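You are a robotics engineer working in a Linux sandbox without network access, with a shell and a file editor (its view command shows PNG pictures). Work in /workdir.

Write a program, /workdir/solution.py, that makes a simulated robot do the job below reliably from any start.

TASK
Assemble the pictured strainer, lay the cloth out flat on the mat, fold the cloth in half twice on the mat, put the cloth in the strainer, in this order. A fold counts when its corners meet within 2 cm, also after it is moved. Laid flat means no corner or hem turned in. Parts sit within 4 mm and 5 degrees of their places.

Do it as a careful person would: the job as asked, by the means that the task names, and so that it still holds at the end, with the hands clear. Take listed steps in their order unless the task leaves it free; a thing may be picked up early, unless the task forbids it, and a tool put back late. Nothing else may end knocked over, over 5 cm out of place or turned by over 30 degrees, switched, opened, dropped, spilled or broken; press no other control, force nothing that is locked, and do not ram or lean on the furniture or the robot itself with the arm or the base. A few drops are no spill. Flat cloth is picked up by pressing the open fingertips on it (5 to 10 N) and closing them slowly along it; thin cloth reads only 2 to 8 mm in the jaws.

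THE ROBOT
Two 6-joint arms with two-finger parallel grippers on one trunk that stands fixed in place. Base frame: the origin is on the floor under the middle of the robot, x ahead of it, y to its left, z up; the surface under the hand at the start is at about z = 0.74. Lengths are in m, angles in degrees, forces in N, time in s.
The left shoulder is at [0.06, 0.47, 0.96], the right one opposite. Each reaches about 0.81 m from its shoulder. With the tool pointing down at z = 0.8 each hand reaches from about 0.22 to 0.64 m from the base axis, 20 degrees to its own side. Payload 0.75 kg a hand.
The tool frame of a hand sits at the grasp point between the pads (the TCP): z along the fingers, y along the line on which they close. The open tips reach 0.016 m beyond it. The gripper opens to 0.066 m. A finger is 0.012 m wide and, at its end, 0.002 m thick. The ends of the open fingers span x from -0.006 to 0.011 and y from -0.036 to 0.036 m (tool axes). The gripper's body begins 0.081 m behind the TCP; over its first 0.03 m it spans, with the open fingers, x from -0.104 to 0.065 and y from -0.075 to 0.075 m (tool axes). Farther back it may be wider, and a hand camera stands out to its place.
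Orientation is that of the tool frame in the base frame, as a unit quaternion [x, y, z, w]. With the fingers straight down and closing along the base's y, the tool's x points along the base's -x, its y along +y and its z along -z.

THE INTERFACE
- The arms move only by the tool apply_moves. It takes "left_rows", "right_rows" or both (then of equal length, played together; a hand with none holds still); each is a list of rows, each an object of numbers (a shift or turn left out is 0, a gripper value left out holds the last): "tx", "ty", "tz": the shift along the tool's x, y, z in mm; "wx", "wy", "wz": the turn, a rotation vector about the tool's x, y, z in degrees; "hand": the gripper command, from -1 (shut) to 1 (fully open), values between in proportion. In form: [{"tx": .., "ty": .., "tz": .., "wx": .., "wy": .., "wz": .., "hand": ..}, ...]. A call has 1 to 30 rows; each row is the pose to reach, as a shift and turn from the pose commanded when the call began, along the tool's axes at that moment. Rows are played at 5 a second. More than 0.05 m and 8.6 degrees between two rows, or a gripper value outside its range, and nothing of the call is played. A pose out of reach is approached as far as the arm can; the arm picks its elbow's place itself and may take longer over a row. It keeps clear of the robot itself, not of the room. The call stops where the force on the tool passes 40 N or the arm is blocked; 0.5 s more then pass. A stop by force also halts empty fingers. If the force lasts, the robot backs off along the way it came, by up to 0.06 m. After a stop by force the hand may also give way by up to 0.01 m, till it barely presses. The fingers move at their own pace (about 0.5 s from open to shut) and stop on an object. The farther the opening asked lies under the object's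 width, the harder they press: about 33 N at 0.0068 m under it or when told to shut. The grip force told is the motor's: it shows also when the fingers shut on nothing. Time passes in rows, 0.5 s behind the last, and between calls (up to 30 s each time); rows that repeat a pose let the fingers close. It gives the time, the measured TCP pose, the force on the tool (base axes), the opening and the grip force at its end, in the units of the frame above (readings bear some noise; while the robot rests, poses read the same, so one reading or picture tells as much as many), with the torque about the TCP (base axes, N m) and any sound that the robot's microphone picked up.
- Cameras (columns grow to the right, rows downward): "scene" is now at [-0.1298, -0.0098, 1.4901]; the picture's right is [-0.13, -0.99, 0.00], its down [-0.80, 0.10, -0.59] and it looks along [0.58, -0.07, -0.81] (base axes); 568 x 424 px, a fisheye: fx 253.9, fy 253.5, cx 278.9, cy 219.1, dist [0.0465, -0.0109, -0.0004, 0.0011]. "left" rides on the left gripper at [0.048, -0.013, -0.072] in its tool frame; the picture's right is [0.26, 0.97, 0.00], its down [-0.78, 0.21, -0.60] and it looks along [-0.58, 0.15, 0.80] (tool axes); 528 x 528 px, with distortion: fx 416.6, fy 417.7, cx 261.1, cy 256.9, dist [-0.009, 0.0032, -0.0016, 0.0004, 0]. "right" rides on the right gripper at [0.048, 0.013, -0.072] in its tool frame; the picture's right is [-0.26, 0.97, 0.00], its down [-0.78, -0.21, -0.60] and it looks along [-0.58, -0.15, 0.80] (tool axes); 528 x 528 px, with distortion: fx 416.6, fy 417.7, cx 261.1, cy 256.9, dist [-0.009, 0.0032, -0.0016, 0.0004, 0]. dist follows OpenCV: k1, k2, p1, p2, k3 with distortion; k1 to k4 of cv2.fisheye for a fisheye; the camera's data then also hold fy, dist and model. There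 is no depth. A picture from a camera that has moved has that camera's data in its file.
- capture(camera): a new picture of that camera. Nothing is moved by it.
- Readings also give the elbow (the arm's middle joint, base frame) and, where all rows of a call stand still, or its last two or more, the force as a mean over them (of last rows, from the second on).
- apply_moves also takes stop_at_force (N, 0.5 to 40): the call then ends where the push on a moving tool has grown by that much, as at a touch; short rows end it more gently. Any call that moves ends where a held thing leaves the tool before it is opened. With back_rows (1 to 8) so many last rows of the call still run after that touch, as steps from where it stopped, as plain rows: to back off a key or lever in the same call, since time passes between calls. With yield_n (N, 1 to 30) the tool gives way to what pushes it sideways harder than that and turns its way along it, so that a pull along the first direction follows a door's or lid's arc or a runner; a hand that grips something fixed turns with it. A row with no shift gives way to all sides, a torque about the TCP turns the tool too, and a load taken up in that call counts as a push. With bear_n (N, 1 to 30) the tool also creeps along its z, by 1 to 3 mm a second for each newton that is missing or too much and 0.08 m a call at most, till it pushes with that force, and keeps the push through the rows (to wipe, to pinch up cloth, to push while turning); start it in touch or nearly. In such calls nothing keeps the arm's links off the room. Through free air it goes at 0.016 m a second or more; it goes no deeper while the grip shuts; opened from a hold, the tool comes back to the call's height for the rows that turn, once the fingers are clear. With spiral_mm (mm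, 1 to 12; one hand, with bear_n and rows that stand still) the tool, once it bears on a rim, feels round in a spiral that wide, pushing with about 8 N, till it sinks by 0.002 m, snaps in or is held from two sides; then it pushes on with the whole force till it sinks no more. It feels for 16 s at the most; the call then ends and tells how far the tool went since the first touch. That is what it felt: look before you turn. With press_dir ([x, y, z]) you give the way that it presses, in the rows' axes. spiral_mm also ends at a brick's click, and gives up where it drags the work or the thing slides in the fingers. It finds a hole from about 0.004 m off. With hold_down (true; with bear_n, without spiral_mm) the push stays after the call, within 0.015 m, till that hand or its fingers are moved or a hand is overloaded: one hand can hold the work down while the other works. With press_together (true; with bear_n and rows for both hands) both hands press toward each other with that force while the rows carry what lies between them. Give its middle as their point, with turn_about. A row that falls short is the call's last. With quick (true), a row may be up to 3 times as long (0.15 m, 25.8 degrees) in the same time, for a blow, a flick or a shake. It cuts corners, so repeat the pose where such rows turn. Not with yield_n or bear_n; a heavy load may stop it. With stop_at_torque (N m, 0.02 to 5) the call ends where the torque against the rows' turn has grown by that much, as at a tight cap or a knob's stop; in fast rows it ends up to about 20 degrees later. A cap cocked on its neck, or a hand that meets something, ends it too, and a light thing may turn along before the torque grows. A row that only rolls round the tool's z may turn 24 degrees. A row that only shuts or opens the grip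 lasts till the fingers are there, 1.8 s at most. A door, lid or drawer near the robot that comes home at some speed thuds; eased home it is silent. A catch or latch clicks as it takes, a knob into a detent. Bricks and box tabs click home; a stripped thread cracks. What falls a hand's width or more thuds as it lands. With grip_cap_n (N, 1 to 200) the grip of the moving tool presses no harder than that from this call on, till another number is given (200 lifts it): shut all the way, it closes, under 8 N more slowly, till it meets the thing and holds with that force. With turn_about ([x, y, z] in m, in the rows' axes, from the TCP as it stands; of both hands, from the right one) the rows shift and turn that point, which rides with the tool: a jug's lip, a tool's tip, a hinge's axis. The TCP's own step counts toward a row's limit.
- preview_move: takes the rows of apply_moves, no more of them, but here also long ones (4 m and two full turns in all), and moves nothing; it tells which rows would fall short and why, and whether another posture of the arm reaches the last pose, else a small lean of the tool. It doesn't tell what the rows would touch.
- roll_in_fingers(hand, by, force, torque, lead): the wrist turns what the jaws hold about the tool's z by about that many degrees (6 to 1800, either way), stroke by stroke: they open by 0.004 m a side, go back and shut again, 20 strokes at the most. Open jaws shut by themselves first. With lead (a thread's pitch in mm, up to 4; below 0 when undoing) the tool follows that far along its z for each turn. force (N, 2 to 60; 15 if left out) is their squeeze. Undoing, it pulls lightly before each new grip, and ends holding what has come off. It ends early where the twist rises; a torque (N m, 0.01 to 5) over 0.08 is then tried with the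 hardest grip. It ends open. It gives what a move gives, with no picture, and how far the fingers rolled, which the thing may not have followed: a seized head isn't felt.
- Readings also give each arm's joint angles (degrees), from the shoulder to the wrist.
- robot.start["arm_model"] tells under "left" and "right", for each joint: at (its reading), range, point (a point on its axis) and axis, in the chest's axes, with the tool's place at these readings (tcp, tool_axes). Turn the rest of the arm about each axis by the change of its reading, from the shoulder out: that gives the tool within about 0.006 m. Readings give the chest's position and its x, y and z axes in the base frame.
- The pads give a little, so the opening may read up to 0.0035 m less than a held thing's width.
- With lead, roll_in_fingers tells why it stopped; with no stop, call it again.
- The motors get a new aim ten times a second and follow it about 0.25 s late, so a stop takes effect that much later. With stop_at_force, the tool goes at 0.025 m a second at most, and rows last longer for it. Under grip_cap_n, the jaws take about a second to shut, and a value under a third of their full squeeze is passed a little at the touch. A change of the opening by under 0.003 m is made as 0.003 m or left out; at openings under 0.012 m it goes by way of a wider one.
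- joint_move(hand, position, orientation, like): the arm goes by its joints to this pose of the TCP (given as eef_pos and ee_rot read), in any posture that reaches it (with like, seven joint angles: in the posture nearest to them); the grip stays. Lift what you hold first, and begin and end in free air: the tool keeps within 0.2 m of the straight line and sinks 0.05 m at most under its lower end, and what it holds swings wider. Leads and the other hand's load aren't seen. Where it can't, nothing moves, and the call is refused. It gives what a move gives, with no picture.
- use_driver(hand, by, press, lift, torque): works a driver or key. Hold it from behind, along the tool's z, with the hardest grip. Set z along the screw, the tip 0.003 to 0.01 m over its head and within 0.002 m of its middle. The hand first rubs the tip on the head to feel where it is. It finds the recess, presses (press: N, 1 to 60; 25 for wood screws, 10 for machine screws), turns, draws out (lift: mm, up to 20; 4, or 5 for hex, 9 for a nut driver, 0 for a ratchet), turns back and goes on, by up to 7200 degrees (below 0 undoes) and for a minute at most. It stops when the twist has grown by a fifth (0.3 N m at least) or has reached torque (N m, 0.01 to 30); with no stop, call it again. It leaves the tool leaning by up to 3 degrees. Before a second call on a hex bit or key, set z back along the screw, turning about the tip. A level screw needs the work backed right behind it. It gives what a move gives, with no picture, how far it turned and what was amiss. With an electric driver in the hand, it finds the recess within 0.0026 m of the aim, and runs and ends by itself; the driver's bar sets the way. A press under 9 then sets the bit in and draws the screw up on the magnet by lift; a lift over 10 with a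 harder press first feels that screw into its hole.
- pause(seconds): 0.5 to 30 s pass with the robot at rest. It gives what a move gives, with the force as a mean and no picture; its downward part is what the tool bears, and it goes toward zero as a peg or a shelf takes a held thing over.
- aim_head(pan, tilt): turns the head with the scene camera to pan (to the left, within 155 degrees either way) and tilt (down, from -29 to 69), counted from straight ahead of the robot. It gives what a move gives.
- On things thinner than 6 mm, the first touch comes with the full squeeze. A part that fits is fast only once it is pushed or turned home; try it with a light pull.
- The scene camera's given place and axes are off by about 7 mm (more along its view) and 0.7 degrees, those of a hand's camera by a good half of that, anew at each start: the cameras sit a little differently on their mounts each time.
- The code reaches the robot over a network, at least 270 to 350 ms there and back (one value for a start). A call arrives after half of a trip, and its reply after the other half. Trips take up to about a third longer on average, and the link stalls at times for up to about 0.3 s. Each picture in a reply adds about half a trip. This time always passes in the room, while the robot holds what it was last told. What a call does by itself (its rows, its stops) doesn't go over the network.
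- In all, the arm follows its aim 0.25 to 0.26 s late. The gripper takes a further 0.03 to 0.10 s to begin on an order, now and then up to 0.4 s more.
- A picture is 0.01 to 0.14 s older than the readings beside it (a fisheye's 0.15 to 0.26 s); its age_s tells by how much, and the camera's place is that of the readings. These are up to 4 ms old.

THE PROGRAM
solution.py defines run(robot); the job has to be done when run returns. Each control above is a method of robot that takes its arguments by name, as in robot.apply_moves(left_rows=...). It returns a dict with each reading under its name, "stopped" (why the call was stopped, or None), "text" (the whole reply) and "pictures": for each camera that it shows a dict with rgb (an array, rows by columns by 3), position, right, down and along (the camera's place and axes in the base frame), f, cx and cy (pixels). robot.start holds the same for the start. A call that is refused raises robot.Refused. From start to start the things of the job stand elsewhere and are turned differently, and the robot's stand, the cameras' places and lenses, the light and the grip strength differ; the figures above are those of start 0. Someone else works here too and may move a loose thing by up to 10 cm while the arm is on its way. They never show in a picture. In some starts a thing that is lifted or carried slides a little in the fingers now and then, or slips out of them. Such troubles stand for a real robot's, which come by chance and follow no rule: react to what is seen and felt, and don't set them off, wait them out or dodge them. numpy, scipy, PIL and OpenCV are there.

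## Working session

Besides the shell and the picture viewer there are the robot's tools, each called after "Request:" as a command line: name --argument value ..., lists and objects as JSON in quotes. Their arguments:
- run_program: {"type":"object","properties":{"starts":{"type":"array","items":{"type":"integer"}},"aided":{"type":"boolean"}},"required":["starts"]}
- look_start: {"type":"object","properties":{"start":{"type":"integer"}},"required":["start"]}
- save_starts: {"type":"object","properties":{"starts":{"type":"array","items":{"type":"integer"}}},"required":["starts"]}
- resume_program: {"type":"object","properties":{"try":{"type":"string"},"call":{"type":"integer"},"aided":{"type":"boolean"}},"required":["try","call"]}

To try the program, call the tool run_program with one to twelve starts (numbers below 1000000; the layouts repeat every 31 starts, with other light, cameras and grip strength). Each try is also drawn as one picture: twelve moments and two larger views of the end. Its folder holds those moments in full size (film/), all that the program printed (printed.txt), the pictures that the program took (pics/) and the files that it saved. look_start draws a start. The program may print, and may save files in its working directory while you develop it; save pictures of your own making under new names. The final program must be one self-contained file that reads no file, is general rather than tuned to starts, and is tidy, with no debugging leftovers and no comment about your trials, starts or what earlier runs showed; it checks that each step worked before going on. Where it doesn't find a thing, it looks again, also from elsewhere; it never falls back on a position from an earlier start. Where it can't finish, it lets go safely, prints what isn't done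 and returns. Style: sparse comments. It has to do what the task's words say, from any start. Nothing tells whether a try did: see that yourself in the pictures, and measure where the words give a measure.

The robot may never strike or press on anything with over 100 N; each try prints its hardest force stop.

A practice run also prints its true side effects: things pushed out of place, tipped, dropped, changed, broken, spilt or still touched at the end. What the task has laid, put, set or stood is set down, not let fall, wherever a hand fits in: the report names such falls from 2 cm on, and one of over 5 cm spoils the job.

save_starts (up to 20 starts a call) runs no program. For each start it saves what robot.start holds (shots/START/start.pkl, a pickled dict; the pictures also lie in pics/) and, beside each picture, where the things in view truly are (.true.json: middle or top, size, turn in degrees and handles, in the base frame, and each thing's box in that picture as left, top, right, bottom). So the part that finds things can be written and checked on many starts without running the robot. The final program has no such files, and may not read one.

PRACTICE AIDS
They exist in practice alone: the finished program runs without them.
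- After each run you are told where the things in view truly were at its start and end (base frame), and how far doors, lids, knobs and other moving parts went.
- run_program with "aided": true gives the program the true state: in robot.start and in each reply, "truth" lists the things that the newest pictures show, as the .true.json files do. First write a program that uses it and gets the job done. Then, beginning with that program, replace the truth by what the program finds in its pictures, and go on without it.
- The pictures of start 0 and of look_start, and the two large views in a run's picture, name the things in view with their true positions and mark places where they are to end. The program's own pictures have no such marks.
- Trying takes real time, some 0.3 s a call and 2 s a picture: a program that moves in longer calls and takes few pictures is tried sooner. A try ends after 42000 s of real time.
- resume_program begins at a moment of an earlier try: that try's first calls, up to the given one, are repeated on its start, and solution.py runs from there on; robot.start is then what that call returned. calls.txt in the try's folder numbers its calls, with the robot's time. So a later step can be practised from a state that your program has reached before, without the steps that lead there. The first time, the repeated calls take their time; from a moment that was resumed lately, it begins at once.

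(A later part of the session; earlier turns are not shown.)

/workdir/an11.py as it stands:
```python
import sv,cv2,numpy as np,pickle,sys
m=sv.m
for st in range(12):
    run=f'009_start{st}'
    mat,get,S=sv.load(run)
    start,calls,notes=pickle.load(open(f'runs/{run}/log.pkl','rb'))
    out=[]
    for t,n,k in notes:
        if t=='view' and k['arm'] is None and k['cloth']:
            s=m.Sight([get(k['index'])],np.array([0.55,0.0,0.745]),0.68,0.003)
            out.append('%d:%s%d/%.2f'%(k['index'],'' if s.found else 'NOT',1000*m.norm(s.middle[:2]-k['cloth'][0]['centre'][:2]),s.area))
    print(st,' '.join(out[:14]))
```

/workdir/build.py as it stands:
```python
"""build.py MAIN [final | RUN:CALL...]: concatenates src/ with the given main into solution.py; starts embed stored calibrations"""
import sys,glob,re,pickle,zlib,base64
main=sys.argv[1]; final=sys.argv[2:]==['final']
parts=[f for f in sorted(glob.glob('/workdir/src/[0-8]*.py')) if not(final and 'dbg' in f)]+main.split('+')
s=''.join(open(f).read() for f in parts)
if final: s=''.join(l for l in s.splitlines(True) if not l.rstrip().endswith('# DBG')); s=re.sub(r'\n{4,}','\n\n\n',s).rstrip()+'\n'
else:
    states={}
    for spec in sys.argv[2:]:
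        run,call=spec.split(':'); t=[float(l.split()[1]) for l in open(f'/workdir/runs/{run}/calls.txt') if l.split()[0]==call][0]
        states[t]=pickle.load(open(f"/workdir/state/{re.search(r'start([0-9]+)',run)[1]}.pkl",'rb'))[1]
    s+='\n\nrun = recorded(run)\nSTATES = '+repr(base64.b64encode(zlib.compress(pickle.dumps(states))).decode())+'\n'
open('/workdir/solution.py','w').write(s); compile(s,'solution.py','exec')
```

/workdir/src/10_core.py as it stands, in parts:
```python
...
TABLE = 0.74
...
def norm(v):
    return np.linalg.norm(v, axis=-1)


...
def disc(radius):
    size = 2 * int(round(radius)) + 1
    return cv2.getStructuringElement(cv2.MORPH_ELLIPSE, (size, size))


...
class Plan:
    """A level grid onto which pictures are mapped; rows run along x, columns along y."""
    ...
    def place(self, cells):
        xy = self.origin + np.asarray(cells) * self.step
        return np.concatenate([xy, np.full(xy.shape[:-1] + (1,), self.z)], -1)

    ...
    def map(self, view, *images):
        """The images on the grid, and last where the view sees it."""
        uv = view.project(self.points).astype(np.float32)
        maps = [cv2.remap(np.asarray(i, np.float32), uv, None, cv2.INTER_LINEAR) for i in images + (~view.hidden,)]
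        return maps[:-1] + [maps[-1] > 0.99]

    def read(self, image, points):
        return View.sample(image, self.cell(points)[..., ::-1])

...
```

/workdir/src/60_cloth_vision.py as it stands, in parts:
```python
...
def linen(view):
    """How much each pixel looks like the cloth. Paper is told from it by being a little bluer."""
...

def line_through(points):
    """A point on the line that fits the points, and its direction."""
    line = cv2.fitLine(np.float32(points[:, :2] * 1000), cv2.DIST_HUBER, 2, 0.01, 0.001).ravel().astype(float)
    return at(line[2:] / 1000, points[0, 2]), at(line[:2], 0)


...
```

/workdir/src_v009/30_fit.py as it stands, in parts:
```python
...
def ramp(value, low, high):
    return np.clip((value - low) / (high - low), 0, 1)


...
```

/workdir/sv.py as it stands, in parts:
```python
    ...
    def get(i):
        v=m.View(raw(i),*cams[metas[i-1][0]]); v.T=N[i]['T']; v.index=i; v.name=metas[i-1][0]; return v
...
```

View /workdir/v/a.png

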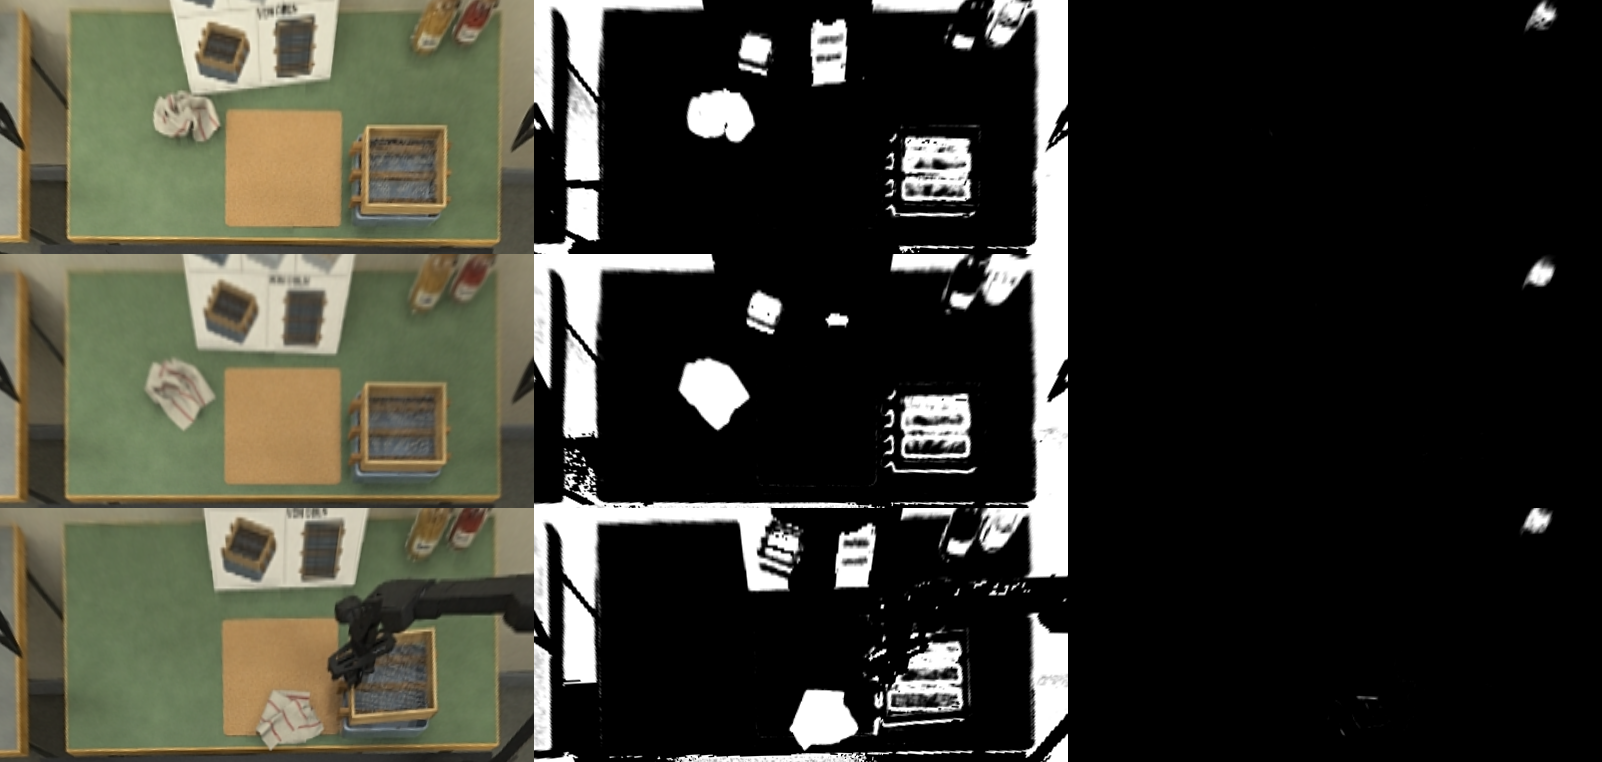

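```bash
cd /workdir && python3 - <<'E'
s=open('src/60_cloth_vision.py').read()
s=s.replace('''def line_through(points):''','''def cloth_places(view):
    """Where the scene camera shows bright, faintly striped patches on the table, the likeliest first."""
    plan = Plan([0.51, 0, TABLE + 0.015], 0.28, 0.67, 0.003)
    pale, red, light, seen = plan.map(view, linen(view), view.red, view.light)
    patch = cv2.morphologyEx(np.uint8((pale > 0.5) & (light > np.median(light[seen]) + 0.1)), cv2.MORPH_OPEN, disc(3))
    count, labels, _, middles = cv2.connectedComponentsWithStats(patch)
    lines = ramp(red - cv2.morphologyEx(red, cv2.MORPH_OPEN, disc(3)), 0.03, 0.1) * cv2.erode(patch, disc(2))
    weights = np.bincount(labels.ravel(), lines.ravel(), count)
    return [plan.place(middles[i, ::-1]) for i in np.argsort(-weights)[:2] if weights[i] > 3]


def line_through(points):''')
open('src/60_cloth_vision.py','w').write(s)
s=open('an11.py').read()
a=s.index("            s=m.Sight"); b=s.index("    print(st")
s=s[:a]+"            P=m.cloth_places(get(k['index'])); out.append('%d:'%k['index']+('/'.join('%d'%(1000*m.norm(p[:2]-k['cloth'][0]['centre'][:2])) for p in P) if k['cloth'][0]['top_z']<0.83 else 'air'))\n"+s[b:]
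open('an11.py','w').write(s)
E
python3 build.py exp/e2.py && python3 an11.py; grep -n "def calibrate" -A32 src/30_fit.py | head -60
```

```text
0 1:19 18:15
1 1:36 16:13 21:13 49:12 53:air 54:8 57:air 60:4 61:air 62:4 65:12 66:air 67:16 70:5
2 1:19 18:18 51:18 55:air 56:31 59:air 62:6 63:7 64:27 67:7 68:air 69:74/65 72:8 73:air
3 1:75/37 18:75/33 50:76/33 54:air 55:8 58:air 61:7 62:air 63:47 66:27 67:air 68:63 71:86/25 72:air
4 1:20 18:11 47:12 51:air 52:29 55:air 58:18 59:air 60:41 63:9 64:air 67:13 71:24
5 1:22 18:24
6 1:24 18:16 48:17 52:air 53:9 56:air 59:16 60:air 61:28 64:5 65:53 68:3 72:8 73:8
7 1:12 18:8 46:9 50:air 51:31 54:air 57:21 58:air 59:55 62:7 63:3 64:30 67:7 68:3
8 1:9 18: 54:22 58:air 59:17 62:air 65:14 66:air 67:82 70:19 71:air 72:air 75:49 76:49
9 1:25 18:16 56:16 60:air 61:36
10 1:26 18:35
11 1:34 18:25 67:25 71:air 72:11 75:air 78:24 79:air 80:69 83:7 84:62/89 87:17 91:6 92:9
211:def calibrate(rig):
212-    """Find the errors of both arms and all cameras from pictures of the mat. Returns the mat's pose."""
213-    rig.park()
214-    mat, scene = find_mat(rig)
215-    rig.scene_balance = white_balance([scene], mat)
216-    views = []
217-    for arm in rig.arms:
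218-        own = []
219-        for dx, dy, yaw, lean, sideways, distance in CALIBRATION_VIEWS:
220-            for inward in np.arange(0, 0.2, 0.02):
221-                target = mat[:3, 3] + [dx, dy * arm.side, 0]
222-                target -= toward(arm.bearing(target)) * inward
223-                look = arm.bearing(target) + yaw * arm.side
224-                R = turn(toward(look) * np.radians(-sideways * arm.side)) @ tool_down(look, lean)
225-                T = arm.viewpoint(target, R, distance)
226-                if arm.reach(T, margin=6) is not None:
227-                    rig.travel({arm: T})
228-                    own.append(rig.look(arm))
229-                    break
230-        rig.park(arm)
231-        brightest = np.sort([blur(view.raw.max(2), 1) for view in own], 0)[-2]
232-        arm.fingers = cv2.dilate(cv2.morphologyEx((brightest < 105).astype(np.uint8), cv2.MORPH_OPEN, disc(4)), disc(4)) > 0
233-        arm.balance = white_balance(own, mat)
234-        for view in own:
235-            view.hidden = arm.fingers
236-            view.develop(arm.balance)
237-        views += own
238-    scene.develop(rig.scene_balance)
239-
240-    def use(x):
241-        for arm, errors in zip(rig.arms, (x[:18], x[18:36])):
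242-            arm.set_errors(errors * ERROR_SPREAD)
243-        for view in views:
```

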